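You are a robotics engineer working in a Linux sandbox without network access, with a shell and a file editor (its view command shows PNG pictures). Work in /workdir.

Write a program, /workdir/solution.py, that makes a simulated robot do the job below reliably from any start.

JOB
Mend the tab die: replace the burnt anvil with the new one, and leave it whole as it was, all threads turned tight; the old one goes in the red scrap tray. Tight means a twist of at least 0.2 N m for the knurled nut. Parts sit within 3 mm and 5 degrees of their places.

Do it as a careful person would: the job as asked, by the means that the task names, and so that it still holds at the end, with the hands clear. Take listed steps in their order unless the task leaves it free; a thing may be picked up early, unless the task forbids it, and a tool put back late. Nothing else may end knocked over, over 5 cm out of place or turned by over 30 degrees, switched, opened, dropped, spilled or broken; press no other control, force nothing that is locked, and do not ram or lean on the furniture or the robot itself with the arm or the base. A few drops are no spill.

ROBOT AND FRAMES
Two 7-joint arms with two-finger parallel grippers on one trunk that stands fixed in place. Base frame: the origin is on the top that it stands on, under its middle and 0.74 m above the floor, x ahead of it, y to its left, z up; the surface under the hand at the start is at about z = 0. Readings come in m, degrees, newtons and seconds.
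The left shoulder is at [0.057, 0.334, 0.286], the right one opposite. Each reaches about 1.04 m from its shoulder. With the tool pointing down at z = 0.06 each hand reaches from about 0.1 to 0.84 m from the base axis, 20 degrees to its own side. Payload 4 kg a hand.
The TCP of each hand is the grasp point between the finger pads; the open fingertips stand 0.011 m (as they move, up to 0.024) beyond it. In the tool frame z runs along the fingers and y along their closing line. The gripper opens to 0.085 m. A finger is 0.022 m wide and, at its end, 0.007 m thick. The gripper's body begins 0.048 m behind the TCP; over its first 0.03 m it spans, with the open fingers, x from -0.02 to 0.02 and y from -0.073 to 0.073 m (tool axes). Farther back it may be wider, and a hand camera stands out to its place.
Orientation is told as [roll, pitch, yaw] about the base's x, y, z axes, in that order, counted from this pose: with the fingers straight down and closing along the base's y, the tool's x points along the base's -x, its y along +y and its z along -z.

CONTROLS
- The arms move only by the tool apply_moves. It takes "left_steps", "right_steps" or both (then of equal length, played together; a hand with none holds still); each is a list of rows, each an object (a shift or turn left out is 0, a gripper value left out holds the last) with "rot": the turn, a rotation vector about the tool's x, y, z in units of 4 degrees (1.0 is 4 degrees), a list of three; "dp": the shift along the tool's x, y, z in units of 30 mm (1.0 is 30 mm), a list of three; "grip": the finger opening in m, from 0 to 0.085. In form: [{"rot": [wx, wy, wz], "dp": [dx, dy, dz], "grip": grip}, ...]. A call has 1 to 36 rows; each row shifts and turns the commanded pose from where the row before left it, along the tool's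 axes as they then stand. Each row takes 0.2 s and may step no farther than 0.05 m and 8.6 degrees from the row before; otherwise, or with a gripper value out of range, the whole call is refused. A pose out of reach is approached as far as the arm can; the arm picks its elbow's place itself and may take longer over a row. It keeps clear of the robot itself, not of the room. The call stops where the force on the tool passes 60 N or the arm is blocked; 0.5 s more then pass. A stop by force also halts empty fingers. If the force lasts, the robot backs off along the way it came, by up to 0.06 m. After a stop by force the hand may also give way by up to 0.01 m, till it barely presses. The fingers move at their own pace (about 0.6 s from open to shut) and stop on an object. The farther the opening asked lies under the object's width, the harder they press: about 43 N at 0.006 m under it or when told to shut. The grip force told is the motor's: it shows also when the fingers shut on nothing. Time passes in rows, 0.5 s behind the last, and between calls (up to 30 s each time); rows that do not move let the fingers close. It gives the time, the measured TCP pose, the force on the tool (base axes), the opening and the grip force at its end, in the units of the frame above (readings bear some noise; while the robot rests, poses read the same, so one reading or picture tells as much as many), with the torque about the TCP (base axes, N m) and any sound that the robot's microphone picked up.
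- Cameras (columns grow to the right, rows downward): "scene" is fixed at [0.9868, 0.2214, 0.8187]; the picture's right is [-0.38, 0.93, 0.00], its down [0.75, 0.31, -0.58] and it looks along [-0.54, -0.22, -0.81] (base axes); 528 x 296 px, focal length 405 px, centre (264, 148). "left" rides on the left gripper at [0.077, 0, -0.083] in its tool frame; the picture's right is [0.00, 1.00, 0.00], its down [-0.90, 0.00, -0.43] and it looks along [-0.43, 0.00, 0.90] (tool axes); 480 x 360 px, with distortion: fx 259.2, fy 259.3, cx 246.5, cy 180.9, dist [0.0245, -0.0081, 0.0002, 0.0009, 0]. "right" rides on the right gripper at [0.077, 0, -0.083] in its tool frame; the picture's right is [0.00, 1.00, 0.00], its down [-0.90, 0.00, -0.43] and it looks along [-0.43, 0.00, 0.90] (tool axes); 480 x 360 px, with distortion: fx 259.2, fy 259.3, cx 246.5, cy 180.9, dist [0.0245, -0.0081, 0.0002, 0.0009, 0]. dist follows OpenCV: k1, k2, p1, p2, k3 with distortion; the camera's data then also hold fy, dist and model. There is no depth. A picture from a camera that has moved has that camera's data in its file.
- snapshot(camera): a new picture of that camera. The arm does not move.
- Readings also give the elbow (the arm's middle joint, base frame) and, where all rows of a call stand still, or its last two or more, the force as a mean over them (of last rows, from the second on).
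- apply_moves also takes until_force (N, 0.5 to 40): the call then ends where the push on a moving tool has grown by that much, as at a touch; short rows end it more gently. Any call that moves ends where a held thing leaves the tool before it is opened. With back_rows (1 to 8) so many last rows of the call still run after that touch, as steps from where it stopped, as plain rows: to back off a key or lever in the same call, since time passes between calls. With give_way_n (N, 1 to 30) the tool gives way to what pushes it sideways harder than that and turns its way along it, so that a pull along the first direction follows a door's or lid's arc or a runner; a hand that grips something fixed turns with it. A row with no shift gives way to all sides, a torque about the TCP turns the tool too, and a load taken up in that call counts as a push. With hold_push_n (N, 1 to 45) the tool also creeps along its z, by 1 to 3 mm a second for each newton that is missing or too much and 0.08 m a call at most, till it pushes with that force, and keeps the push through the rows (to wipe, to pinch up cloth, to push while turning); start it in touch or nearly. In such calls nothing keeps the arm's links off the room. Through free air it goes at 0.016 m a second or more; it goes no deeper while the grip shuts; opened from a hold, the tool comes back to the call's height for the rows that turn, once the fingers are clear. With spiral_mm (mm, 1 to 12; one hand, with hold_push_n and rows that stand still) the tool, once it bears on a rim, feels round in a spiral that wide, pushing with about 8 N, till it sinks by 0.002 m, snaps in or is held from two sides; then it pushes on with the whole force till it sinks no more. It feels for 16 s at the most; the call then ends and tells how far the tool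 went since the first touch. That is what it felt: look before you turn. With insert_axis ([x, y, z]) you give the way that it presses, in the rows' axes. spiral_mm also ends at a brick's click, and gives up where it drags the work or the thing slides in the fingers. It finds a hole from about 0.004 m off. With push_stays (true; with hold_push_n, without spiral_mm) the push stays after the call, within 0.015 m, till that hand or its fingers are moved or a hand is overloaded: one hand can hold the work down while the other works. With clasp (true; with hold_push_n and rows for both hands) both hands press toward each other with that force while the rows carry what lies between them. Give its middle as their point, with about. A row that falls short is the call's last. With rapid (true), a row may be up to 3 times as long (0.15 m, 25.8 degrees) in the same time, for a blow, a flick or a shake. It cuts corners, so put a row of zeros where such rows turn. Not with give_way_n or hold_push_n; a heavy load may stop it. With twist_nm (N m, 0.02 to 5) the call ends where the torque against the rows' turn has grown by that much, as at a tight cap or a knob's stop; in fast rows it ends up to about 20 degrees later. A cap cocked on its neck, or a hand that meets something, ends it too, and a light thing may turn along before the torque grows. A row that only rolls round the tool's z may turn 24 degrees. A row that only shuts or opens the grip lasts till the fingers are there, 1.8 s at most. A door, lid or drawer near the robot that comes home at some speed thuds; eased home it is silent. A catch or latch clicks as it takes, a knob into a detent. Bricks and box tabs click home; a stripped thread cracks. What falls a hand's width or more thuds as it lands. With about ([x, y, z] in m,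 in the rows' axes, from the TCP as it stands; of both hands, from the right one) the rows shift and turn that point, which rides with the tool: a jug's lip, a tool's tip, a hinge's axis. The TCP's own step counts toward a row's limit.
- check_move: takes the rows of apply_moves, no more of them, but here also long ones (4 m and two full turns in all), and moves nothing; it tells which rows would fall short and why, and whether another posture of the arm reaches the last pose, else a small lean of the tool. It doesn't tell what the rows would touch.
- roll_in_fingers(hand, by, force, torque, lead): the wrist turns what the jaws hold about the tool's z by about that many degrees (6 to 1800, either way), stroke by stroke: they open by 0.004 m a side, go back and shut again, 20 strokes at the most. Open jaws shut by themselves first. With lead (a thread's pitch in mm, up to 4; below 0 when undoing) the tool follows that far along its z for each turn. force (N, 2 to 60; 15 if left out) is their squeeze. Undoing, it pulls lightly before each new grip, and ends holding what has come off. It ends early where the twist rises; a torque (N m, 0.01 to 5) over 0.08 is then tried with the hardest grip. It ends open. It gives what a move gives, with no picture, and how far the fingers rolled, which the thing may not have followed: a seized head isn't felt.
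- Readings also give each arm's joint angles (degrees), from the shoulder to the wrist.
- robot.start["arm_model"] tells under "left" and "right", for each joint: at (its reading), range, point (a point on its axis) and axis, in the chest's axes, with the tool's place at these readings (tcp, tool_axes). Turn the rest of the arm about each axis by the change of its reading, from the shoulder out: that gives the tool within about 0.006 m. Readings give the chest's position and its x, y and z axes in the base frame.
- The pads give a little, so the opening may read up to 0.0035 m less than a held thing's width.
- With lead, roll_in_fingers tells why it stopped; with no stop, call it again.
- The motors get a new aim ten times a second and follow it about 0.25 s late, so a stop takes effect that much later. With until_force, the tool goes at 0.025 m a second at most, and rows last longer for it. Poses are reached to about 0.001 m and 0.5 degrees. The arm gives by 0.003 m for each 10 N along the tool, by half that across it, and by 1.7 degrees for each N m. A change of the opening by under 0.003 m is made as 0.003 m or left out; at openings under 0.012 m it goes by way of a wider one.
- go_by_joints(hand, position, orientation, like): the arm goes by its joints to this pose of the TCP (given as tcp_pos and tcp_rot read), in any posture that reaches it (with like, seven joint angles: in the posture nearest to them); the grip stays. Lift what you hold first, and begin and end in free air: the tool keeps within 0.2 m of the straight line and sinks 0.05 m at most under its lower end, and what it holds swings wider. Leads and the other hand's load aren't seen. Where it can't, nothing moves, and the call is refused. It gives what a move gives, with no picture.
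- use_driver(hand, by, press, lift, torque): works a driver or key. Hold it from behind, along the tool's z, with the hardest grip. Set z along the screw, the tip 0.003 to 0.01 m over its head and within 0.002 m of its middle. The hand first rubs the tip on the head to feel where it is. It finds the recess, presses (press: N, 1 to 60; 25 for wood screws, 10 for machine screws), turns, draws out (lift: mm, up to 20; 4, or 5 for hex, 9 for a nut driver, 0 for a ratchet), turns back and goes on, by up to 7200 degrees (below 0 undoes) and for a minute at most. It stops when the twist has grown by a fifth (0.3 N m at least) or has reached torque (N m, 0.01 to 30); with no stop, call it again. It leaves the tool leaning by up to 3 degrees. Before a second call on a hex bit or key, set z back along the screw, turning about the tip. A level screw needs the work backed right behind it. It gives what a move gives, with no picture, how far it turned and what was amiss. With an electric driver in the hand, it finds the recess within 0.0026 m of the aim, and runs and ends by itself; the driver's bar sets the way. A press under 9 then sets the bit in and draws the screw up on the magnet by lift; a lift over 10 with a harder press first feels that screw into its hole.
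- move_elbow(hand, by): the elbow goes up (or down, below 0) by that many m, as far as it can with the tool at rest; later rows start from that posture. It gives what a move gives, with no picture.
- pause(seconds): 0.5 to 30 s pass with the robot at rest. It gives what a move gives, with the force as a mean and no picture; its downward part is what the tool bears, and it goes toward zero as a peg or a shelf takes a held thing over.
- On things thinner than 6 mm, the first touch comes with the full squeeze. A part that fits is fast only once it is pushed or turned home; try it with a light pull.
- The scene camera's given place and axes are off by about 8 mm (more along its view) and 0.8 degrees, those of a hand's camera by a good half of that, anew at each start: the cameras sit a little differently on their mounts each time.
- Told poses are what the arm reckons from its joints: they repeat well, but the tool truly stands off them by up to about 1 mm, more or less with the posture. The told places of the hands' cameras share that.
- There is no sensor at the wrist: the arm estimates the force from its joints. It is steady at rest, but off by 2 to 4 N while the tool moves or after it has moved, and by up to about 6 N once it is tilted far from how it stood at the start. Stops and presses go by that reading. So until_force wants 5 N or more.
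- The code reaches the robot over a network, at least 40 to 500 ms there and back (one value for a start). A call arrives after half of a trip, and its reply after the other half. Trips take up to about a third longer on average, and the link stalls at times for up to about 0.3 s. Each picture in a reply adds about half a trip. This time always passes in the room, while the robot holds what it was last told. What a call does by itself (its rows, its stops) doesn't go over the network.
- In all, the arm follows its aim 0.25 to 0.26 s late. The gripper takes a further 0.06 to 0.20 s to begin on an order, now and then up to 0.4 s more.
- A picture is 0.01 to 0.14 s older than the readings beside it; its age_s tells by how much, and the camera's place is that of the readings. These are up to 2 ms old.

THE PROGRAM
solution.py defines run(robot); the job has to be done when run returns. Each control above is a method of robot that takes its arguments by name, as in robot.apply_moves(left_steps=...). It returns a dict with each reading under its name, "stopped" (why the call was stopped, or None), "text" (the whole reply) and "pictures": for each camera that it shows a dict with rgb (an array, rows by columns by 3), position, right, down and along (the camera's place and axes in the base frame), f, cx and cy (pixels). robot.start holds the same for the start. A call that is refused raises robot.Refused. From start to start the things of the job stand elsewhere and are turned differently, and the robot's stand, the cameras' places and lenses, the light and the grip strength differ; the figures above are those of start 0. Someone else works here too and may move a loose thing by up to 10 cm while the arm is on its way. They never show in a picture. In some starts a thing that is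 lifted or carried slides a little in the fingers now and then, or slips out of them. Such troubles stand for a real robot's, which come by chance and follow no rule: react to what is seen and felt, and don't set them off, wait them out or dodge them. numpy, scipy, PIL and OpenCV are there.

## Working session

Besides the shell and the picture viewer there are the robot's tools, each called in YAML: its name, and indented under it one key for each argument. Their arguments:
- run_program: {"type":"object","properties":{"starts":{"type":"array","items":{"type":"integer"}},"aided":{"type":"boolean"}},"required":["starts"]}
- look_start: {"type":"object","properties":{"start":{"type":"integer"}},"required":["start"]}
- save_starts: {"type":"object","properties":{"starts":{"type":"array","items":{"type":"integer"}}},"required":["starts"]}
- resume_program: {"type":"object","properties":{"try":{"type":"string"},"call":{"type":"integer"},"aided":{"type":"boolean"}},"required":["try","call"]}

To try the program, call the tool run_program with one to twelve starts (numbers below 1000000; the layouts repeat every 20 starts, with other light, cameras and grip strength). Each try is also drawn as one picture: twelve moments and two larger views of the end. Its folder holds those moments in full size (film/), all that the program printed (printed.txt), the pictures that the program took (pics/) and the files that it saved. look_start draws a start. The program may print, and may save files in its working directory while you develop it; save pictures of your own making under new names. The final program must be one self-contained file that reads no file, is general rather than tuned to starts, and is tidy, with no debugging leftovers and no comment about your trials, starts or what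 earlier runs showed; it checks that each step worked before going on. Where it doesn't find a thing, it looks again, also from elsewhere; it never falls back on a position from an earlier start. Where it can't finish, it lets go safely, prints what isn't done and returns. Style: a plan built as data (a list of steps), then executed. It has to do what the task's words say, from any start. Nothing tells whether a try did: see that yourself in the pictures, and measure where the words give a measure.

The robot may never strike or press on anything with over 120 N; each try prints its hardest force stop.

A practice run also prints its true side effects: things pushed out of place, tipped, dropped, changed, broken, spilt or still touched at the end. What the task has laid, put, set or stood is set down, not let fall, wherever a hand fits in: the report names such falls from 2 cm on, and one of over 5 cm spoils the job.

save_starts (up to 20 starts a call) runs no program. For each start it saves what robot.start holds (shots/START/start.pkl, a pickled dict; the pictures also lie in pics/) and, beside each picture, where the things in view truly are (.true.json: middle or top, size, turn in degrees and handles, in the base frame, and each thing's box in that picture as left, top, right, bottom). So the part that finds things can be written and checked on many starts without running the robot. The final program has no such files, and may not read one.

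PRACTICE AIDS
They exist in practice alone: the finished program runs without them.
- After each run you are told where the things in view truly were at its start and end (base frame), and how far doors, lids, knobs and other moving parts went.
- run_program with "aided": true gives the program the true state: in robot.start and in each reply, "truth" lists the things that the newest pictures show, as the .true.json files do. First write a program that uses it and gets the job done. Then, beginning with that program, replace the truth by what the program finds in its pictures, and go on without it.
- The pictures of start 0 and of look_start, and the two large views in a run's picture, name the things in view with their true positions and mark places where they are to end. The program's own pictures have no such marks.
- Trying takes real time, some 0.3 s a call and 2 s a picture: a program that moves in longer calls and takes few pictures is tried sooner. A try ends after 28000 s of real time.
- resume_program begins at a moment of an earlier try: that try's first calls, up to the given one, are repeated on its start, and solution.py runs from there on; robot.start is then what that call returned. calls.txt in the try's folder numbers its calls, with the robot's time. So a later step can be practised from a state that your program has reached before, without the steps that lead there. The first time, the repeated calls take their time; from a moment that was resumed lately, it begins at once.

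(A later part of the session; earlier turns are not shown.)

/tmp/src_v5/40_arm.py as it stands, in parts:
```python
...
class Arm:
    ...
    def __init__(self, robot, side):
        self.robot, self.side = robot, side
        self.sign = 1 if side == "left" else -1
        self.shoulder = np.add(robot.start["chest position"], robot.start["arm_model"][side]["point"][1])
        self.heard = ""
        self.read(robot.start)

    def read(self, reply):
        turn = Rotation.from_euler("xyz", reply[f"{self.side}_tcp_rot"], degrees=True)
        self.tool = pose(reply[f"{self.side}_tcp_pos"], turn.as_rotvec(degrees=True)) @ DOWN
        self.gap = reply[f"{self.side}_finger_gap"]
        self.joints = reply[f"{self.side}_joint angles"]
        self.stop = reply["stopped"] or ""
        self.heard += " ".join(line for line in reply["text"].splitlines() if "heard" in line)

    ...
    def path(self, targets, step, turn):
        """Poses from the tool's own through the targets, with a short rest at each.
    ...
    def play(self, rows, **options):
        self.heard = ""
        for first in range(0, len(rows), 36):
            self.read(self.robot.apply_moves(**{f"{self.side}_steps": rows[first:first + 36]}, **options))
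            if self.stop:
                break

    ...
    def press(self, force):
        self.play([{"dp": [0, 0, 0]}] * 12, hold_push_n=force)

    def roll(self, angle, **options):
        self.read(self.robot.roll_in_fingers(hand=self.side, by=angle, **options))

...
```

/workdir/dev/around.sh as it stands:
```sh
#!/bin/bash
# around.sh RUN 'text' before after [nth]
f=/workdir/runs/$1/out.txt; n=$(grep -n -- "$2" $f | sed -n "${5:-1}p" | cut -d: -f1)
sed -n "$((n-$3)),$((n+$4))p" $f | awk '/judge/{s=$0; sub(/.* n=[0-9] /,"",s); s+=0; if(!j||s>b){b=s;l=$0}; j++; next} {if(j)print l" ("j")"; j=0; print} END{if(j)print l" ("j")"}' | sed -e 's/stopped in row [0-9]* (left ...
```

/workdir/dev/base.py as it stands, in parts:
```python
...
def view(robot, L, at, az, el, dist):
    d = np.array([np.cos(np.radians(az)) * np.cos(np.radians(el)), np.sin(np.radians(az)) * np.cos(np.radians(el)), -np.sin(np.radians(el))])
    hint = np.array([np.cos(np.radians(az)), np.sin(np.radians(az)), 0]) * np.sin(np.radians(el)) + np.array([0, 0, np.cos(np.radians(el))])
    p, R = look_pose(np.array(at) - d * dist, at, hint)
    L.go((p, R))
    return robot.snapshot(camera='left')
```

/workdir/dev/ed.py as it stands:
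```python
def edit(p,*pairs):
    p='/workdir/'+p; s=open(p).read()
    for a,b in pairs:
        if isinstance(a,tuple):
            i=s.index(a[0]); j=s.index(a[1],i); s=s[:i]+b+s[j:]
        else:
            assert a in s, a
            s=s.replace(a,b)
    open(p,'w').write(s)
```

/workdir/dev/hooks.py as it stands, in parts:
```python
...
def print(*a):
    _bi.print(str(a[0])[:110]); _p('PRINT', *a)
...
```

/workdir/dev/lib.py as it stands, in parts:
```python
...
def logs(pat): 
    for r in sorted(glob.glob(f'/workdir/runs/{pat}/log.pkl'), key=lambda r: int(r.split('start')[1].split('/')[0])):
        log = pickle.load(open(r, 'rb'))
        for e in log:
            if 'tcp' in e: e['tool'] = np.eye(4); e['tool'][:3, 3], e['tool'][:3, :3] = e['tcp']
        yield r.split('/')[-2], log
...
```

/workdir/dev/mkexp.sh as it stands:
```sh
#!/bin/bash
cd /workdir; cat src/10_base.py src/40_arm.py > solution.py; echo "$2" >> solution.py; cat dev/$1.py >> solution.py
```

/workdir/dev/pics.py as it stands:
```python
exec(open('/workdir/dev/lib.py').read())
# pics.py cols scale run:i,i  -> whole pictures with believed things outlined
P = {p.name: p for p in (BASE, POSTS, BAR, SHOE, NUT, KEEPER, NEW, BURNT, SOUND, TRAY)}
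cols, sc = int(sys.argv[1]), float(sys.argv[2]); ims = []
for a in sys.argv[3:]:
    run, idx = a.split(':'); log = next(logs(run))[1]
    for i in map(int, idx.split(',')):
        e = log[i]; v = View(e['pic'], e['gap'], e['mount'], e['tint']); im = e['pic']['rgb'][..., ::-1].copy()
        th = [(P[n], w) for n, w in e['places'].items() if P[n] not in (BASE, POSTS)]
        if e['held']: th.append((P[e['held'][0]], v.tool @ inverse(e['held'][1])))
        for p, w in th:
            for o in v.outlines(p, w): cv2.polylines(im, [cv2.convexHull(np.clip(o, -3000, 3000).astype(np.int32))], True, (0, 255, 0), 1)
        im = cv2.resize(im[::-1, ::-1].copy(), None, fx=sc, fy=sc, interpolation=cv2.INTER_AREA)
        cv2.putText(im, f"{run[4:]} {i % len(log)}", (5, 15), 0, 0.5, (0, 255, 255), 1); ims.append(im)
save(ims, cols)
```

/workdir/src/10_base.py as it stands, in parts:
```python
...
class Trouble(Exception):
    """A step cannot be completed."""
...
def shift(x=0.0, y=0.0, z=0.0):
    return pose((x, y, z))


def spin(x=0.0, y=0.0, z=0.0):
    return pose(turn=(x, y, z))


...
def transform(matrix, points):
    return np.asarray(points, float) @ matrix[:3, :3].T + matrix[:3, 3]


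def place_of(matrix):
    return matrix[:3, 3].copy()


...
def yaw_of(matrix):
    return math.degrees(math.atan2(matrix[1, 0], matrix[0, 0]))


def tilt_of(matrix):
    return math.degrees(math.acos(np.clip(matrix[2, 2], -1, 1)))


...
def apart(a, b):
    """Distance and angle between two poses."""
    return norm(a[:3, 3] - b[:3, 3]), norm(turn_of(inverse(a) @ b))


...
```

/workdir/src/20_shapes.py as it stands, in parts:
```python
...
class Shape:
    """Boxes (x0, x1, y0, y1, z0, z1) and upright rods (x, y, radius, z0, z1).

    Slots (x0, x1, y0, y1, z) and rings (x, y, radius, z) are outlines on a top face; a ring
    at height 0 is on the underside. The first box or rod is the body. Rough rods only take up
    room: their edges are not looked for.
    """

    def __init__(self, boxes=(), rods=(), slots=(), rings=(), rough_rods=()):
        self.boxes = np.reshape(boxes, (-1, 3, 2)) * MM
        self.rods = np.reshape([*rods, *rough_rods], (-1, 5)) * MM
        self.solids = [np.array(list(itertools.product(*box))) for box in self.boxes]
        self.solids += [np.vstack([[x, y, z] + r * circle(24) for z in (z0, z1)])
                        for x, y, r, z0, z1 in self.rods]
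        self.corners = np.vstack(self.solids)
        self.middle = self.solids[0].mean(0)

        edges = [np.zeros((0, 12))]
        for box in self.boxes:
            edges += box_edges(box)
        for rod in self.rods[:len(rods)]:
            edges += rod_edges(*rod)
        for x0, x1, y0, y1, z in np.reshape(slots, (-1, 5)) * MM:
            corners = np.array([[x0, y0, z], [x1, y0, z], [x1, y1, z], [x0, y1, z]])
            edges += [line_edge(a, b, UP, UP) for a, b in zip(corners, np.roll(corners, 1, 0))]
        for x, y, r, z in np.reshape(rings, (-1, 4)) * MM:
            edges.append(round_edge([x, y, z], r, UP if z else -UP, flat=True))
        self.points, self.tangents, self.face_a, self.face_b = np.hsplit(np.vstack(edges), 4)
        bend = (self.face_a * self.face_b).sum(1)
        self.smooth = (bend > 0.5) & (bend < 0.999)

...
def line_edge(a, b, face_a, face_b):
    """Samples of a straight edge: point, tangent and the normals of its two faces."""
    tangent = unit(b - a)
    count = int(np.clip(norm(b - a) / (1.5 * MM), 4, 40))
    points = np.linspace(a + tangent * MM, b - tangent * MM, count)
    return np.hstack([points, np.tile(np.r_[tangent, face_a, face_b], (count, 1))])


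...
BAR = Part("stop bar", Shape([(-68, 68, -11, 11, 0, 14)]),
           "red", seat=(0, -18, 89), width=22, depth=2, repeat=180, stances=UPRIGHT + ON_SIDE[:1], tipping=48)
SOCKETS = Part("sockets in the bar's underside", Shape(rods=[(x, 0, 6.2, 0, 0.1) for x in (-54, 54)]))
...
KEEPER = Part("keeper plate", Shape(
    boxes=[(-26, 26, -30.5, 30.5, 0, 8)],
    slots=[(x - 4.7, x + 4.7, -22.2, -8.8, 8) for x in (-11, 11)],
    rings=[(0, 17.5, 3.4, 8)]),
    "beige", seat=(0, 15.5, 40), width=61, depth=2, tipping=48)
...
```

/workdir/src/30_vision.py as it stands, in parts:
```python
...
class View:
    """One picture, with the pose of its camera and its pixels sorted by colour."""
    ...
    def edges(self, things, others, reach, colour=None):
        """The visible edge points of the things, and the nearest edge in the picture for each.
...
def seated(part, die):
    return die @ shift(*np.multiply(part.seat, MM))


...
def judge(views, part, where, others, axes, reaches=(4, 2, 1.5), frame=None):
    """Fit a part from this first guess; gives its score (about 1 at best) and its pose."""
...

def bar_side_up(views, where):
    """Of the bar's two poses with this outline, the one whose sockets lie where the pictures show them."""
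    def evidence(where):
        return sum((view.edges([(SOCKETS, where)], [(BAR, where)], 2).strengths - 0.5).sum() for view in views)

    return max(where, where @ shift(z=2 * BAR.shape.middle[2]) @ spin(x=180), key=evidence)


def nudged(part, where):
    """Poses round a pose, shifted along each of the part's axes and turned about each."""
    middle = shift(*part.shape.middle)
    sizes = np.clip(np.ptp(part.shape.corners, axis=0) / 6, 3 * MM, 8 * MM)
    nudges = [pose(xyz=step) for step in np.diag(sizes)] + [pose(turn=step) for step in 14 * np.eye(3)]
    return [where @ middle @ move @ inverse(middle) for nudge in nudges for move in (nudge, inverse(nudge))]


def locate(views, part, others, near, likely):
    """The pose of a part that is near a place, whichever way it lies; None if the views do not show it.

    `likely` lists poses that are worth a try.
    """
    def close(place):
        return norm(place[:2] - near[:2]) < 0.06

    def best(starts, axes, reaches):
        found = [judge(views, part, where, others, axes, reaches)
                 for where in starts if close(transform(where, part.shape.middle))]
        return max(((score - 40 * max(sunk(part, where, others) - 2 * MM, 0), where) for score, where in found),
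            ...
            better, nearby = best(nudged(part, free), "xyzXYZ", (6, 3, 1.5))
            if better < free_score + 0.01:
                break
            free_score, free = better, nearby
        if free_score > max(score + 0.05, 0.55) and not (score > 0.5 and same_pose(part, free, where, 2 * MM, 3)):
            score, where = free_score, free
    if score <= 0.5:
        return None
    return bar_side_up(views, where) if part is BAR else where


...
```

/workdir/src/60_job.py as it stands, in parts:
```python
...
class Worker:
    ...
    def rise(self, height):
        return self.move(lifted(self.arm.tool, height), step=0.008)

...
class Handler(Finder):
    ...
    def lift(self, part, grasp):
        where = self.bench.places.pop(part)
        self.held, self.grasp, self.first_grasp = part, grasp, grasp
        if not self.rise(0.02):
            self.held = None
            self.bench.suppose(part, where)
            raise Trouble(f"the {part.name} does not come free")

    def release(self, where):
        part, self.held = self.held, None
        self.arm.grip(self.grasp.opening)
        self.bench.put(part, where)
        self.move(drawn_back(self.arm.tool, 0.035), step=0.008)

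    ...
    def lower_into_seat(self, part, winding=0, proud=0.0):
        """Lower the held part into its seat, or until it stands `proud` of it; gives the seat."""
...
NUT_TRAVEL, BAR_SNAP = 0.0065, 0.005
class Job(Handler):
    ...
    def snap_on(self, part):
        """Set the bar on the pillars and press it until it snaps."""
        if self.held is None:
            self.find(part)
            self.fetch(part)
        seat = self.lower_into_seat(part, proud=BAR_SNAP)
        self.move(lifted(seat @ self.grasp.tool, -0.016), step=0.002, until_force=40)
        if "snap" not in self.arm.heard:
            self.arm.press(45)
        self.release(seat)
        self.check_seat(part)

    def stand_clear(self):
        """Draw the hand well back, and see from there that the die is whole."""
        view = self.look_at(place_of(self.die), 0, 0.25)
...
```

```bash
cd /workdir && python - <<'E'
import sys; sys.path.insert(0,'dev')
from ed import edit
edit('src/20_shapes.py',
 ('''    Slots (x0, x1, y0, y1, z) and rings (x, y, radius, z) are outlines on a top face; a ring
    at height 0 is on the underside. The first box or rod is the body. Rough rods only take up
    room: their edges are not looked for.
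''','''    Slots (x0, x1, y0, y1, z) and rings (x, y, radius, z) are outlines on a top face or, at
    height 0, on the underside. The first box or rod is the body. Rough rods only take up
    room: their edges are not looked for.
'''),
 ('''            edges += [line_edge(a, b, UP, UP) for a, b in zip(corners, np.roll(corners, 1, 0))]
''','''            face = UP if z else -UP
            edges += [line_edge(a, b, face, face) for a, b in zip(corners, np.roll(corners, 1, 0))]
'''),
 ('''    slots=[(x - 4.7, x + 4.7, -22.2, -8.8, 8) for x in (-11, 11)],
    rings=[(0, 17.5, 3.4, 8)]),''','''    slots=[(x - 4.7, x + 4.7, -22.2, -8.8, z) for x in (-11, 11) for z in (0, 8)],
    rings=[(0, 17.5, 3.4, z) for z in (0, 8)]),'''))
edit('src/30_vision.py',
 (('def bar_side_up(','def nudged('),'''def right_side_up(views, part, where, last):
    """Of the two poses in which a flat part has this outline, the likelier one.

    The bar's sockets tell its sides apart. The keeper looks the same from both, and is taken
    to have turned as little as may be since it was last seen.
    """
    def evidence(where):
        if part is KEEPER:
            return where[:3, 2] @ last[:3, 2]
        return sum((view.edges([(SOCKETS, where)], [(part, where)], 2).strengths - 0.5).sum() for view in views)

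    return max(where, where @ shift(z=2 * part.shape.middle[2]) @ spin(y=180), key=evidence)


'''),
 ('''    `likely` lists poses that are worth a try.''','''    `likely` lists poses that are worth a try, the last known first.'''),
 ('''    return bar_side_up(views, where) if part is BAR else where''','''    return right_side_up(views, part, where, likely[0]) if part in (BAR, KEEPER) else where'''))
edit('src/40_arm.py',
 ('''        self.heard = ""
        for first in range''','''        for first in range'''))
edit('src/60_job.py',
 ('''        """Set the bar on the pillars and press it until it snaps."""''','''        """Set the bar on the pillars, press it until it snaps, and ease off before letting go."""'''),
 ('''        seat = self.lower_into_seat(part, proud=BAR_SNAP)
''','''        self.arm.heard = ""
        seat = self.lower_into_seat(part, proud=BAR_SNAP)
'''),
 ('''            self.arm.press(45)
        self.release(seat)
''','''            self.arm.press(45)
        self.arm.press(6)
        self.release(seat)
        if "snap" not in self.arm.heard:
            raise Trouble(f"the {part.name} did not snap home")
'''))
E
./build.sh hooks; cat dev/cases.py; cat dev/t9.py; cat dev/lib.py | head -30; cat dev/drops.py dev/d1.py
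```

```text
1798 solution.py
[('017_start0', 53, 'new anvil'), ('017_start1', 43, 'new anvil'), ('017_start3', 33, 'burnt anvil'), ('017_start4', 7, 'new anvil'), ('018_start0', 28, 'burnt anvil'), ('018_start1', 53, 'keeper plate'), ('018_start3', 46, 'keeper plate'), ('018_start3', 57, 'knurled nut'), ('018_start3', 67, 'knurled nut'), ('018_start4', 7, 'new anvil'), ('018_start10', 7, 'new anvil'), ('023_start8', 61, 'upper shoe'), ('023_start8', 66, 'upper shoe'), ('023_start8', 71, 'upper shoe'), ('023_start13', 13, 'stop bar'), ('023_start14', 53, 'knurled nut'), ('023_start15', 34, 'burnt anvil'), ('023_start15', 39, 'burnt anvil'), ('023_start15', 72, 'upper shoe'), ('023_start16', 16, 'upper shoe'), ('023_start17', 16, 'upper shoe'), ('023_start18', 30, 'burnt anvil')]# offline test of locate() on logged view triples
exec(open('/workdir/dev/lib.py').read())
P = {p.name: p for p in (BASE, POSTS, BAR, SHOE, NUT, KEEPER, NEW, BURNT, SOUND, TRAY)}
N = {'upper shoe': 'upper die shoe', 'sound anvil': 'anvil'}
V = '-v' in sys.argv
_fit, _judge = fit, judge; R = []
def fit(*a, **k):
    r = _fit(*a, **k); R.append(r[1]); return r
def case(run, idx, name):
    global judge
    part = P[name]; log = next(logs(run))[1]; E = [log[i] for i in idx]
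    views = [View(e['pic'], e['gap'], e['mount'], e['tint']) for e in E]
    others = [(P[n], w) for n, w in E[0]['places'].items() if n != part.name]
    t = next(t for e in E for t in e['truth'] if t['name'] == N.get(part.name, part.name))
    mid = (part.shape.corners.min(0) + part.shape.corners.max(0)) / 2; rows = []
    def judge(views, part, w, others, axes, *a):
        s, w = _judge(views, part, w, others, axes, *a)
        rows.append((s, R[-1], norm(transform(w, mid) - t['centre']) * 1000, tilt_of(w), len(axes))); return s, w
    near = views[0].tool @ shift(0, 0, 0.12); t0 = time.time()
    w = locate(views, part, others, place_of(near), [seated(part, E[0]["places"]["die base"])] if part in (BAR, SHOE, NUT, KEEPER) else [])
    res = 'NONE' if w is None else f'err {norm(transform(w, mid) - t["centre"]) * 1000:.1f} tilt {tilt_of(w):.0f}'
    good = [r for r in rows if r[2] < 3 and min(abs(r[3] - t['tilt']), abs(180 - r[3] - t['tilt']) if part in (BAR, KEEPER) else 99) < 5]; bad = [r for r in rows if r not in good and r[2] > 4]
    f = lambda rs: '%.2f (s %.2f e %.0f t %.0f a%d)' % max(rs) if rs else '-'
    return f"{run[:3]}_{run[9:]} {idx[0]} {name[-6:]} true {t['tilt']} | {res} | good {f(good)} bad {f(bad)} | {time.time() - t0:.0f}s"
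def _c(a): return case(*a)
CASES = [(r, (i, i + 1, i + 2), n) for r, i, n in eval(open('/workdir/dev/cases.py').read())]
if __name__ == '__main__':
    import multiprocessing as mp; cv2.setNumThreads(1)
    sel = [c for c in CASES if len(sys.argv) < 2 or sys.argv[1] in c[2] + c[0]]
    with mp.Pool(min(len(sel), mp.cpu_count())) as p:
        for r in p.imap(_c, sel): print(r, flush=True)
import glob, pickle, json, sys, time
for f in sorted(glob.glob('/workdir/src/*.py')): exec(compile(open(f).read(), f, 'exec'))
np.set_printoptions(suppress=True, linewidth=200, precision=2)
def logs(pat): 
    for r in sorted(glob.glob(f'/workdir/runs/{pat}/log.pkl'), key=lambda r: int(r.split('start')[1].split('/')[0])):
        log = pickle.load(open(r, 'rb'))
        for e in log:
            if 'tcp' in e: e['tool'] = np.eye(4); e['tool'][:3, 3], e['tool'][:3, :3] = e['tcp']
        yield r.split('/')[-2], log
def things(log):
    T = {}
    for e in log:
        for t in e['truth'] or []: T.setdefault(t['name'], t)
    return T
def true_die(T):
    nut = T['knurled nut']; return pose(nut['centre'], (0, 0, nut['yaw'] + 180)) @ shift(0, -0.033, -0.055)
def save(ims, cols, out='/workdir/v/a.png'):
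    ims = list(ims)
    while len(ims) % cols: ims.append(ims[0] * 0)
    cv2.imwrite(out, np.vstack([np.hstack(ims[i:i + cols]) for i in range(0, len(ims), cols)]))

# ---- practice drops (not part of the final program) ----
_hover = Job.hover
_DROPS = {}
def _drop_hover(self, target, *a, **k):
    if not _DROPS:
        rng = _DROPS['rng'] = np.random.default_rng(int(abs(self.robot.start['pictures']['scene']['position'][0]) * 1e6) + SEED)
        for i in rng.choice(len(DROP_STEPS), DROP_COUNT, replace=False): _DROPS[DROP_STEPS[i]] = rng.choice(DROP_MODES)
        _p('DROPS', {k: str(v) for k, v in _DROPS.items() if k != 'rng'})
    mode = _DROPS.pop(_J['tag'], None) if self.held else None
    if mode is None: return _hover(self, target, *a, **k)
    rng = _DROPS['rng']
    if mode == 'die':
        t = self.arm.tool.copy(); t[:3, 3] = transform(self.die, [rng.uniform(-0.09, 0.09), rng.uniform(-0.06, 0.07), 0.03])
        _hover(self, t)
    else:
        goal = next(self.table_places(self.held, self.grasp)); base = lifted(goal @ self.grasp.tool, 0.2); _hover(self, base)
        relief = self.bench.relief()
        for _ in range(200):
            axis = base[:3, 0] * rng.choice([-1, 1]) if self.held in (BAR, SHOE) else transform(spin(z=rng.uniform(0, 360)), [1, 0, 0])
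            yaw, _l = yaw_and_lean(base); t = hand_pose(place_of(base), yaw, axis * rng.uniform(55, 105 - _ / 5))
            low = lifted(t, 0.02 - self.bench.headroom(relief, transform(t, self.load(WIDE))))
            if self.arm.reaches(low) and self.arm.can_follow([t, low]): self.move(t, low); break
    _p('DROP', mode, self.held.name, place_of(self.arm.tool) * 1000, round(tilt_of(self.arm.tool @ DOWN)))
    self.arm.grip(min(WIDE, self.grasp.width + 0.024)); self.arm.stop = 'left the tool'; self.check_hold()
Job.hover = _drop_hover
SEED, DROP_COUNT, DROP_MODES = 1, 2, ['tumble', 'tumble', 'die']
DROP_STEPS = ['take off the stop bar', 'take off the upper shoe', 'undo the knurled nut', 'turn the knurled nut tight', 'put back the upper shoe', 'press the stop bar home']
```

```bash
cd /workdir && cat > dev/t11.py <<'E'
exec(open('/workdir/dev/lib.py').read())
P = {p.name: p for p in (BASE, POSTS, BAR, SHOE, NUT, KEEPER, NEW, BURNT, SOUND, TRAY)}
for run, i, name in [('032_start1060', 29, 'keeper plate'), ('032_start1060', 25, 'keeper plate'), ('018_start1', 53, 'keeper plate'), ('018_start3', 46, 'keeper plate'), ('023_start13', 13, 'stop bar')]:
    part = P[name]; log = next(logs(run))[1]; E = log[i:i + 3]
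    views = [View(e['pic'], e['gap'], e['mount'], e['tint']) for e in E]
    others = [(P[n], w) for n, w in E[0]['places'].items() if n != name]
    seat = seated(part, E[0]['places']['die base']); last = E[0]['places'].get(name, seat)
    w = locate(views, part, others, place_of(views[0].tool @ shift(0, 0, 0.12)), [last, seat])
    t = [t for e in E for t in e['truth'] or [] if t['name'] == name][:1]
    print(run, i, round(tilt_of(w)), round(yaw_of(w)), transform(w, part.shape.middle) * 1000, f"{judge(views, part, w, others, 'xyZ')[0]:.2f}", [(x['centre'], x['yaw'], x['tilt']) for x in t])
E
python dev/t11.py
```

```text
032_start1060 29 33 9 [592.65  84.41  18.15] 0.87 []
032_start1060 25 0 -1 [500.48  40.03  44.  ] 0.90 []
018_start1 53 0 0 [501.76  90.24  44.  ] 0.91 [([0.501, 0.09, 0.044], 0.0, 180)]
018_start3 46 0 0 [549.96  91.46  44.  ] 0.91 [([0.55, 0.091, 0.044], 0.0, 180)]
023_start13 13 59 -132 [554.7  426.08  61.94] 0.88 [([0.556, 0.426, 0.062], -132.0, 58)]
```

```bash
cd /workdir && for d in runs/03[12]_*; do echo -n "${d#runs/} "; awk '/STEP take off the stop bar/{f=1} f&&/FEEL/{n=1;next} n==2{gsub(/ +/," "); sub(/J [-0-9 ]*/,""); print substr($0,1,150); exit} n{n++}' $d/out.txt; done; grep -l "does not come free" runs/*/printed.txt
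```

```text
031_start1042  #34 apply [454.5 322.9 135.1] [ 0.1 0. -134.8] F [ 0.5 -1.5 -0.7] gap 0.0219 heard: pop
031_start1048  #34 apply [385.2 251.7 134.3] [ -0.3 -0.3 -134.8] F [-1.1 0.9 -1.9] gap 0.0221 heard: pop
031_start1049  #34 apply [348.6 216.9 135.4] [ 0.2 0. -135. ] F [-0.1 1. -1.8] gap 0.022 heard: pop
031_start1053  #34 apply [490.3 358.2 134.6] [ -0.1 0.2 -135. ] F [ 0. 0.7 -1.6] gap 0.0221 heard: pop
032_start1060  #34 apply [500. 7.6 135.1] [ -0.1 0. -180. ] F [-2.4 -0.4 -2.7] gap 0.0221 heard: pop
032_start1061  #34 apply [499.3 57.3 134.8] [ 0.3 0. -179.9] F [ 0.1 0.2 -0.4] gap 0.0221 heard: pop
032_start1063  #34 apply [549.9 56.8 136. ] [ -0.1 -0.4 179.6] F [-0.7 -0.3 -0.5] gap 0.022 heard: pop
032_start1064  #34 apply [499.5 7. 135.1] [ 0. -0.2 -180. ] F [-0.6 -0.4 2.3] gap 0.022 heard: pop
032_start1066  #34 apply [499.1 7. 135.7] [ 0.1 0.1 -179.7] F [ 0.3 -2.4 -3.3] gap 0.022 heard: pop
032_start1070  #34 apply [599.5 6. 134.5] [ 0.1 -0.1 180. ] F [ 0.1 -1. 0.4] gap 0.0221 heard: pop
032_start1072  #34 apply [499.7 5.5 134.7] [ 0. -0.1 -179.8] F [-0.5 -0.3 0.4] gap 0.0221 heard: pop
032_start1074  #34 apply [549.5 6.6 134.8] [ 0.1 -0.3 -179.9] F [ 0.4 0.9 -0.6] gap 0.022 heard: pop
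032_start1075  #34 apply [600.3 7. 133.8] [ 0. -0.1 -179.5] F [ 0.5 0.5 -0.6] gap 0.022 heard: pop
032_start1077  #34 apply [500.1 7.9 134.4] [ 0.1 -0.1 180. ] F [ 1.7 0.5 -0.9] gap 0.0221 heard: pop
032_start1078  #34 apply [549.3 56.7 135.4] [ 0.1 0.3 -180. ] F [0. 0.2 0.1] gap 0.0219 heard: pop
032_start1079  #34 apply [599.4 6.6 135.2] [ 0.2 0.3 -180. ] F [ 0.3 -1.2 -2.2] gap 0.0221 heard: pop
```

```bash
cd /workdir && python - <<'E'
import sys; sys.path.insert(0,'dev')
from ed import edit
edit('src/60_job.py',
 ('''        if not self.rise(0.02):
''','''        if not self.rise(0.03 if part is BAR else 0.02):
'''))
E
cat > dev/d2.py <<'E'
SEED, DROP_COUNT, DROP_MODES = 2, 2, ['die']
DROP_STEPS = ['take off the stop bar', 'take off the upper shoe', 'undo the knurled nut', 'take off the keeper plate', 'put back the keeper plate', 'set the new anvil in its pocket', 'put the burnt anvil in the scrap tray', 'turn the knurled nut tight', 'put back the upper shoe', 'press the stop bar home']
E
./build.sh hooks drops d2
```

```text
1826 solution.py
```

run_program:
  starts: [2000,2002,2005,2007,2009,2011,2013,2016]
  aided: true

```text
start 2000: the program ran to its end; ended at 1110 s after 391 calls; force stops 0; side effects: none; picture: runs/035_start2000/film.png
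truly, at the start (base frame, m): new anvil middle [0.423, -0.079, 0.014], turned -96.0 degrees; keeper plate middle [0.5, 0.041, 0.044], turned -180.0 degrees; upper die shoe middle [0.5, 0.013, 0.073], turned -180.0 degrees; knurled nut middle [0.5, 0.058, 0.055], turned -180.0 degrees; stop bar middle [0.5, 0.007, 0.096], turned 180.0 degrees; red scrap tray top [0.715, -0.03, 0.004], turned -177.0 degrees; die leaflet middle [0.441, -0.297, 0.133], turned 165.0 degrees; anvil holder middle [0.35, -0.065, 0.005], turned 180.0 degrees; scrap tray middle [0.715, -0.03, 0.015], turned -177.0 degrees
truly, at the end (base frame, m): keeper plate middle [0.501, 0.04, 0.044], turned -180.0 degrees; upper die shoe middle [0.5, 0.013, 0.073], turned 180.0 degrees; knurled nut middle [0.5, 0.058, 0.055], turned -76.0 degrees; stop bar middle [0.5, 0.007, 0.096], turned 180.0 degrees; burnt anvil middle [0.707, -0.026, 0.018], turned 116.0 degrees; red scrap tray top [0.715, -0.03, 0.004], turned -177.0 degrees; anvil holder middle [0.35, -0.065, 0.005], turned 180.0 degrees; scrap tray middle [0.715, -0.03, 0.015], turned -177.0 degrees; die leaflet middle [0.441, -0.297, 0.133], turned 165.0 degrees
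take off the stop bar: the stop bar slipped out of the fingers
take off the upper shoe: the upper shoe slipped out of the fingers
take off the keeper plate: the keeper plate slipped out of the fingers
set the new anvil in its pocket: the new anvil slipped out of the fingers
put back the keeper plate: the keeper plate slipped out of the fingers
put back the keeper plate: the keeper plate slipped out of the fingers
The die is mended.

start 2002: the program ran to its end; ended at 2840 s after 578 calls; force stops 0; side effects: none; picture: runs/035_start2002/film.png
truly, at the start (base frame, m): anvil middle [0.45, 0.343, 0.038], turned -135.0 degrees; new anvil middle [0.48, 0.451, 0.014], turned -115.0 degrees; keeper plate middle [0.431, 0.347, 0.044], turned -135.0 degrees; upper die shoe middle [0.45, 0.327, 0.073], turned -135.0 degrees; knurled nut middle [0.419, 0.359, 0.055], turned -135.0 degrees; stop bar middle [0.455, 0.323, 0.096], turned -135.0 degrees; burnt anvil middle [0.434, 0.328, 0.038], turned -135.0 degrees; red scrap tray top [0.633, 0.449, 0.004], turned -132.0 degrees; anvil holder middle [0.4, 0.166, 0.005], turned -135.0 degrees; die leaflet middle [0.691, 0.107, 0.133], turned -150.0 degrees; scrap tray middle [0.633, 0.449, 0.015], turned -132.0 degrees
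truly, at the end (base frame, m): anvil middle [0.449, 0.343, 0.038], turned -135.0 degrees; new anvil middle [0.434, 0.328, 0.038], turned -135.0 degrees; keeper plate middle [0.431, 0.347, 0.044], turned -135.0 degrees; upper die shoe middle [0.471, 0.224, 0.016], turned -117.0 degrees; knurled nut middle [0.419, 0.359, 0.055], turned 0.0 degrees; stop bar middle [0.548, 0.215, 0.007], turned -128.0 degrees; red scrap tray top [0.633, 0.449, 0.004], turned -132.0 degrees; die leaflet middle [0.691, 0.107, 0.133], turned -150.0 degrees; scrap tray middle [0.633, 0.449, 0.015], turned -132.0 degrees; anvil holder middle [0.399, 0.166, 0.005], turned -135.0 degrees
put back the upper shoe: the upper shoe slipped out of the fingers
put back the upper shoe: the upper shoe is nowhere to be seen
put back the upper shoe: the fingers did not shut on the upper shoe
put back the upper shoe: the upper shoe is nowhere to be seen
put back the upper shoe: the upper shoe is nowhere to be seen
put back the upper shoe: the upper shoe is nowhere to be seen
put back the upper shoe: the upper shoe is nowhere to be seen
Not done: put back the upper shoe; press the stop bar home; see that the burnt anvil is still in the tray; tak

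start 2005: the program ran to its end; ended at 3009 s after 521 calls; force stops 0; side effects: none; picture: runs/035_start2005/film.png
truly, at the start (base frame, m): anvil middle [0.611, 0.075, 0.038], turned -180.0 degrees; new anvil middle [0.435, 0.042, 0.014], turned -172.0 degrees; keeper plate middle [0.6, 0.091, 0.044], turned -180.0 degrees; upper die shoe middle [0.6, 0.063, 0.073], turned -180.0 degrees; knurled nut middle [0.6, 0.108, 0.055], turned -180.0 degrees; stop bar middle [0.6, 0.057, 0.096], turned 180.0 degrees; burnt anvil middle [0.589, 0.075, 0.038], turned -180.0 degrees; red scrap tray top [0.575, -0.053, 0.004], turned 161.0 degrees; die leaflet middle [0.54, -0.252, 0.133], turned -175.0 degrees; anvil holder middle [0.45, -0.015, 0.005], turned 180.0 degrees; scrap tray middle [0.575, -0.053, 0.015], turned 161.0 degrees
truly, at the end (base frame, m): anvil middle [0.611, 0.075, 0.038], turned -180.0 degrees; new anvil middle [0.435, 0.042, 0.014], turned -172.0 degrees; keeper plate middle [0.6, 0.091, 0.044], turned -180.0 degrees; upper die shoe middle [0.614, -0.09, 0.043], turned 101.0 degrees; knurled nut middle [0.6, 0.108, 0.055], turned -180.0 degrees; stop bar middle [0.586, 0.195, 0.007], turned 180.0 degrees; burnt anvil middle [0.589, 0.075, 0.038], turned -180.0 degrees; red scrap tray top [0.575, -0.054, 0.004], turned 162.0 degrees; scrap tray middle [0.575, -0.054, 0.015], turned 162.0 degrees; die leaflet middle [0.54, -0.254, 0.133], turned -176.0 degrees; anvil holder middle [0.45, -0.015, 0.005], turned 180.0 degrees
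take off the upper shoe: the upper shoe slipped out of the fingers
take off the upper shoe: the upper shoe is nowhere to be seen
take off the upper shoe: the upper shoe is nowhere to be seen
take off the upper shoe: the upper shoe is nowhere to be seen
take off the upper shoe: the upper shoe is nowhere to be seen
take off the upper shoe: the upper shoe is nowhere to be seen
take off the upper shoe: the upper shoe is nowhere to be seen
Not done: take off the upper shoe; undo the knurled nut; take off the keeper plate; tell the burnt anvil from

start 2007: the program ran to its end; ended at 1195 s after 400 calls; force stops 0; side effects: none; picture: runs/035_start2007/film.png
truly, at the start (base frame, m): new anvil middle [0.537, 0.209, 0.014], turned -6.0 degrees; keeper plate middle [0.6, 0.091, 0.044], turned -180.0 degrees; upper die shoe middle [0.6, 0.063, 0.073], turned -180.0 degrees; knurled nut middle [0.6, 0.108, 0.055], turned -180.0 degrees; stop bar middle [0.6, 0.057, 0.096], turned 180.0 degrees; red scrap tray top [0.815, 0.02, 0.004], turned -177.0 degrees; anvil holder middle [0.45, -0.015, 0.005], turned 180.0 degrees; die leaflet middle [0.641, -0.211, 0.133], turned -179.0 degrees
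truly, at the end (base frame, m): keeper plate middle [0.6, 0.091, 0.044], turned -180.0 degrees; upper die shoe middle [0.6, 0.063, 0.073], turned 180.0 degrees; knurled nut middle [0.6, 0.108, 0.055], turned 24.0 degrees; stop bar middle [0.6, 0.057, 0.096], turned 180.0 degrees; burnt anvil middle [0.809, 0.019, 0.018], turned 88.0 degrees; red scrap tray top [0.815, 0.02, 0.004], turned -177.0 degrees; anvil holder middle [0.45, -0.015, 0.005], turned 180.0 degrees; scrap tray middle [0.815, 0.02, 0.015], turned -177.0 degrees; die leaflet middle [0.641, -0.211, 0.133], turned -179.0 degrees
turn the knurled nut tight: the knurled nut slipped out of the fingers
put back the upper shoe: the upper shoe slipped out of the fingers
The die is mended.

start 2009: the program ran to its end; ended at 484 s after 132 calls; force stops 0; side effects: none; picture: runs/035_start2009/film.png
truly, at the start (base frame, m): anvil middle [0.344, 0.237, 0.038], turned -135.0 degrees; new anvil middle [0.418, 0.131, 0.014], turned 145.0 degrees; keeper plate middle [0.325, 0.241, 0.044], turned -135.0 degrees; upper die shoe middle [0.344, 0.221, 0.073], turned -135.0 degrees; knurled nut middle [0.313, 0.253, 0.055], turned -135.0 degrees; stop bar middle [0.349, 0.217, 0.096], turned -135.0 degrees; red scrap tray top [0.527, 0.343, 0.004], turned -132.0 degrees; die leaflet middle [0.529, -0.07, 0.133], turned -143.0 degrees; anvil holder middle [0.293, 0.06, 0.005], turned -135.0 degrees; scrap tray middle [0.527, 0.343, 0.015], turned -132.0 degrees; yellow plug middle [0.659, 0.58, 0.007], turned 135.0 degrees; black plug middle [0.681, 0.532, 0.007], turned 135.0 degrees; red plug middle [0.714, 0.494, 0.007], turned 135.0 degrees; blue plug middle [0.76, 0.47,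 0.007], turned 135.0 degrees
truly, at the end (base frame, m): anvil middle [0.344, 0.237, 0.038], turned -135.0 degrees; new anvil middle [0.418, 0.131, 0.014], turned 145.0 degrees; keeper plate middle [0.325, 0.241, 0.044], turned -135.0 degrees; upper die shoe middle [0.381, 0.425, 0.013], turned -135.0 degrees; knurled nut middle [0.293, 0.205, 0.029], turned 1.0 degrees; stop bar middle [0.517, 0.2, 0.007], turned -135.0 degrees; burnt anvil middle [0.328, 0.222, 0.038], turned -135.0 degrees; red scrap tray top [0.527, 0.343, 0.004], turned -132.0 degrees; anvil holder middle [0.293, 0.06, 0.005], turned -135.0 degrees; scrap tray middle [0.527, 0.343, 0.015], turned -132.0 degrees; die leaflet middle [0.529, -0.07, 0.133], turned -143.0 degrees
undo the knurled nut: the knurled nut slipped out of the fingers
undo the knurled nut: the hand finds no way to the knurled nut
undo the knurled nut: the fingers did not shut on the knurled nut
undo the knurled nut: the hand finds no way to the knurled nut
undo the knurled nut: the hand finds no way to the knurled nut
undo the knurled nut: the hand finds no way to the knurled nut
undo the knurled nut: the fingers did not shut on the knurled nut
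Not done: undo the knurled nut; take off the keeper plate; tell the burnt anvil from the sound one; put the bu

start 2011: the program ran to its end; ended at 1011 s after 325 calls; force stops 0; side effects: none; picture: runs/035_start2011/film.png
truly, at the start (base frame, m): anvil middle [0.611, 0.075, 0.038], turned -180.0 degrees; new anvil middle [0.569, 0.234, 0.014], turned -105.0 degrees; keeper plate middle [0.6, 0.091, 0.044], turned -180.0 degrees; upper die shoe middle [0.6, 0.063, 0.073], turned -180.0 degrees; knurled nut middle [0.6, 0.108, 0.055], turned -180.0 degrees; stop bar middle [0.6, 0.057, 0.096], turned 180.0 degrees; burnt anvil middle [0.589, 0.075, 0.038], turned -180.0 degrees; red scrap tray top [0.815, 0.02, 0.004], turned -177.0 degrees; die leaflet middle [0.551, -0.233, 0.133], turned -163.0 degrees; anvil holder middle [0.45, -0.015, 0.005], turned 180.0 degrees
truly, at the end (base frame, m): keeper plate middle [0.6, 0.09, 0.044], turned 0.0 degrees; upper die shoe middle [0.6, 0.063, 0.073], turned -180.0 degrees; knurled nut middle [0.6, 0.108, 0.055], turned -33.0 degrees; stop bar middle [0.6, 0.057, 0.096], turned 180.0 degrees; burnt anvil middle [0.807, 0.024, 0.018], turned 89.0 degrees; red scrap tray top [0.815, 0.02, 0.004], turned -177.0 degrees; anvil holder middle [0.448, -0.016, 0.005], turned 180.0 degrees; scrap tray middle [0.815, 0.02, 0.015], turned -177.0 degrees; die leaflet middle [0.551, -0.233, 0.133], turned -163.0 degrees
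put back the keeper plate: the keeper plate slipped out of the fingers
turn the knurled nut tight: the knurled nut slipped out of the fingers
The die is mended.

start 2013: the program ran to its end; ended at 1172 s after 356 calls; force stops 0; side effects: none; picture: runs/035_start2013/film.png
truly, at the start (base frame, m): anvil middle [0.485, 0.379, 0.038], turned -135.0 degrees; new anvil middle [0.519, 0.304, 0.014], turned 6.0 degrees; keeper plate middle [0.466, 0.382, 0.044], turned -135.0 degrees; upper die shoe middle [0.486, 0.363, 0.073], turned -135.0 degrees; knurled nut middle [0.454, 0.394, 0.055], turned -135.0 degrees; stop bar middle [0.49, 0.358, 0.096], turned -135.0 degrees; burnt anvil middle [0.47, 0.364, 0.038], turned -135.0 degrees; red scrap tray top [0.668, 0.484, 0.004], turned -132.0 degrees; anvil holder middle [0.435, 0.201, 0.005], turned -135.0 degrees; scrap tray middle [0.668, 0.484, 0.015], turned -132.0 degrees
truly, at the end (base frame, m): keeper plate middle [0.467, 0.382, 0.044], turned -135.0 degrees; upper die shoe middle [0.486, 0.363, 0.073], turned -135.0 degrees; knurled nut middle [0.454, 0.394, 0.055], turned -7.0 degrees; stop bar middle [0.49, 0.358, 0.096], turned -135.0 degrees; burnt anvil middle [0.665, 0.48, 0.018], turned -167.0 degrees; red scrap tray top [0.668, 0.484, 0.004], turned -132.0 degrees; anvil holder middle [0.435, 0.201, 0.005], turned -135.0 degrees; scrap tray middle [0.668, 0.484, 0.015], turned -132.0 degrees; die leaflet middle [0.753, 0.211, 0.133], turned -142.0 degrees
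take off the upper shoe: the upper shoe slipped out of the fingers
put the burnt anvil in the scrap tray: the burnt anvil slipped out of the fingers
The die is mended.

start 2016: the program ran to its end; ended at 291 s after 65 calls; force stops 0; side effects: none; picture: runs/035_start2016/film.png
truly, at the start (base frame, m): new anvil middle [0.45, -0.146, 0.014], turned -9.0 degrees; keeper plate middle [0.55, 0.041, 0.044], turned -180.0 degrees; upper die shoe middle [0.55, 0.013, 0.073], turned -180.0 degrees; knurled nut middle [0.55, 0.058, 0.055], turned -180.0 degrees; stop bar middle [0.55, 0.007, 0.096], turned 180.0 degrees; red scrap tray top [0.765, -0.03, 0.004], turned -177.0 degrees; anvil holder middle [0.4, -0.065, 0.005], turned 180.0 degrees; die leaflet middle [0.598, -0.332, 0.133], turned -173.0 degrees
truly, at the end (base frame, m): new anvil middle [0.45, -0.146, 0.014], turned -9.0 degrees; keeper plate middle [0.55, 0.041, 0.044], turned -180.0 degrees; upper die shoe middle [0.55, 0.013, 0.073], turned -180.0 degrees; knurled nut middle [0.55, 0.058, 0.055], turned -180.0 degrees; stop bar middle [0.558, 0.064, 0.069], turned 179.0 degrees; red scrap tray top [0.765, -0.03, 0.004], turned -177.0 degrees; anvil holder middle [0.4, -0.065, 0.005], turned 180.0 degrees; scrap tray middle [0.765, -0.03, 0.015], turned -177.0 degrees; die leaflet middle [0.598, -0.332, 0.133], turned -173.0 degrees
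take off the stop bar: the stop bar slipped out of the fingers
take off the stop bar: the hand finds no way to the stop bar
take off the stop bar: the hand finds no way to the stop bar
take off the stop bar: the hand finds no way to the stop bar
take off the stop bar: the hand finds no way to the stop bar
take off the stop bar: the hand finds no way to the stop bar
take off the stop bar: the hand finds no way to the stop bar
Not done: take off the stop bar; take off the upper shoe; undo the knurled nut; take off the keeper plate; tel
```

```bash
cd /workdir && cat dev/track.py; for a in "2002 upper die shoe" "2005 upper die shoe" "2009 knurled nut" "2016 stop bar" "2011 keeper plate"; do set -- $a; s=$1; shift; echo "== $s"; grep "^DROP " runs/035_start$s/out.txt; python dev/track.py 035_start$s "$*" | cut -c1-150 | tail -8; done
```

```text
exec(open('/workdir/dev/lib.py').read())
for run, log in logs(sys.argv[1]):
    last = None
    for i, e in enumerate(log):
        t = next((t for t in e['truth'] or [] if t['name'] == sys.argv[2]), None)
        if t is None: continue
        s = f"{np.array(t['centre'])*1000} yaw {t['yaw']} tilt {t['tilt']}"
        if s != last: print(i, e['tag'][:22], s, 'HELD' if e['held'] else '')
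        last = s
== 2002
DROP die upper shoe [441.3 250.6 140.4] 0
0 find the die [450. 327.  73.] yaw -135.0 tilt 0 
17 take off the upper sho [367. 456.  39.] yaw -135.0 tilt 0 HELD
18 take off the upper sho [367. 454.  13.] yaw -135.0 tilt 0 
57 put back the upper sho [480. 219.  16.] yaw -112.0 tilt 174 
96 put back the upper sho [471. 224.  16.] yaw -117.0 tilt 178 
== 2005
DROP die upper shoe [590.9  55.1 153.5] 0
0 find the die [600.  63.  73.] yaw -180.0 tilt 0 
17 take off the upper sho [614. -90.  43.] yaw 101.0 tilt 180 
== 2009
DROP die knurled nut [287.8 208.1  91.4] 0
0 find the die [313. 253.  55.] yaw -135.0 tilt 0 
21 undo the knurled nut [288. 208.  29.] yaw -2.0 tilt 0 
26 undo the knurled nut [290. 207.  29.] yaw -3.0 tilt 0 
== 2016
DROP die stop bar [556.7  64.  123.7] 0
0 find the die [550.   7.  96.] yaw 180.0 tilt 0 
13 take off the stop bar [558.  64.  69.] yaw 179.0 tilt 0 
== 2011
DROP die keeper plate [519.5  54.5 138.5] 0
DROP die knurled nut [604.   40.2  91.5] 0
0 find the die [600.  91.  44.] yaw -180.0 tilt 0 
25 take off the keeper pl [405. 105.  29.] yaw 180.0 tilt 0 HELD
26 take off the keeper pl [405. 105.   4.] yaw 180.0 tilt 0 
44 put back the keeper pl [519.  -5.  15.] yaw -48.0 tilt 154 
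48 put back the keeper pl [406. 106.  30.] yaw 0.0 tilt 179 HELD
49 put back the keeper pl [406. 105.   4.] yaw 0.0 tilt 180 
51 put back the keeper pl [601.  91.  81.] yaw 0.0 tilt 180 HELD
52 put back the keeper pl [600.  90.  44.] yaw 0.0 tilt 180 
```

```bash
cd /workdir && python dev/pics.py 4 0.75 035_start2002:57,58,59,96 035_start2005:17,18,19,23 035_start2009:21,22,23,26 035_start2016:13,14,15,16; dev/around.sh 035_start2002 '^DROP ' 0 50 | grep -v "^ #[0-9]* \[" | cut -c1-110; echo; dev/around.sh 035_start2005 '^DROP ' 0 70 | grep -v "^ #[0-9]* \[" | cut -c1-110
```

```text
DROP die upper shoe [441.3 250.6 140.4] 0
PRINT put back the upper shoe: the upper shoe slipped out of the fingers
 #229 picture 57
 #231 picture 58
 #233 picture 59
 judge upper shoe xyzXYZ n=3 0.55 moved 4.1 5.5 err [ 0.9 -0.1 1.3] yaw -0.4 tilt 50.9/174 (3)
 #235 picture 60
 #237 picture 61
 #239 picture 62
 #241 picture 63
 #243 picture 64
 #245 picture 65
 #247 picture 66
 #249 picture 67
 #251 picture 68
 judge upper shoe xyzXYZ n=3 0.70 moved 10.0 6.4 err [ -0.8 0.6 -12. ] yaw -0.3 tilt 6.4/174 (4)
 #253 picture 69
 #255 picture 70
 #257 picture 71
 #259 picture 72
 #261 picture 73
 #263 picture 74
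 #265 picture 75

DROP die upper shoe [590.9 55.1 153.5] 0
PRINT take off the upper shoe: the upper shoe slipped out of the fingers
 #56 picture 17
 #58 picture 18
 #60 picture 19
 #62 picture 20
 #64 picture 21
 #66 picture 22
 #68 picture 23
 #70 picture 24
 #72 picture 25
 #74 picture 26
 #76 picture 27
 #78 picture 28
 #80 picture 29
 #82 picture 30
 #84 picture 31
 #86 picture 32
 #88 picture 33
 #90 picture 34
 #92 picture 35
 #94 picture 36
 #96 picture 37
 #98 picture 38
 #100 picture 39
 #102 picture 40
 #104 picture 41
 #106 picture 42
 #108 picture 43
 #110 picture 44
 #112 picture 45
 #114 picture 46
 #116 picture 47
 #118 picture 48
 #120 picture 49
```

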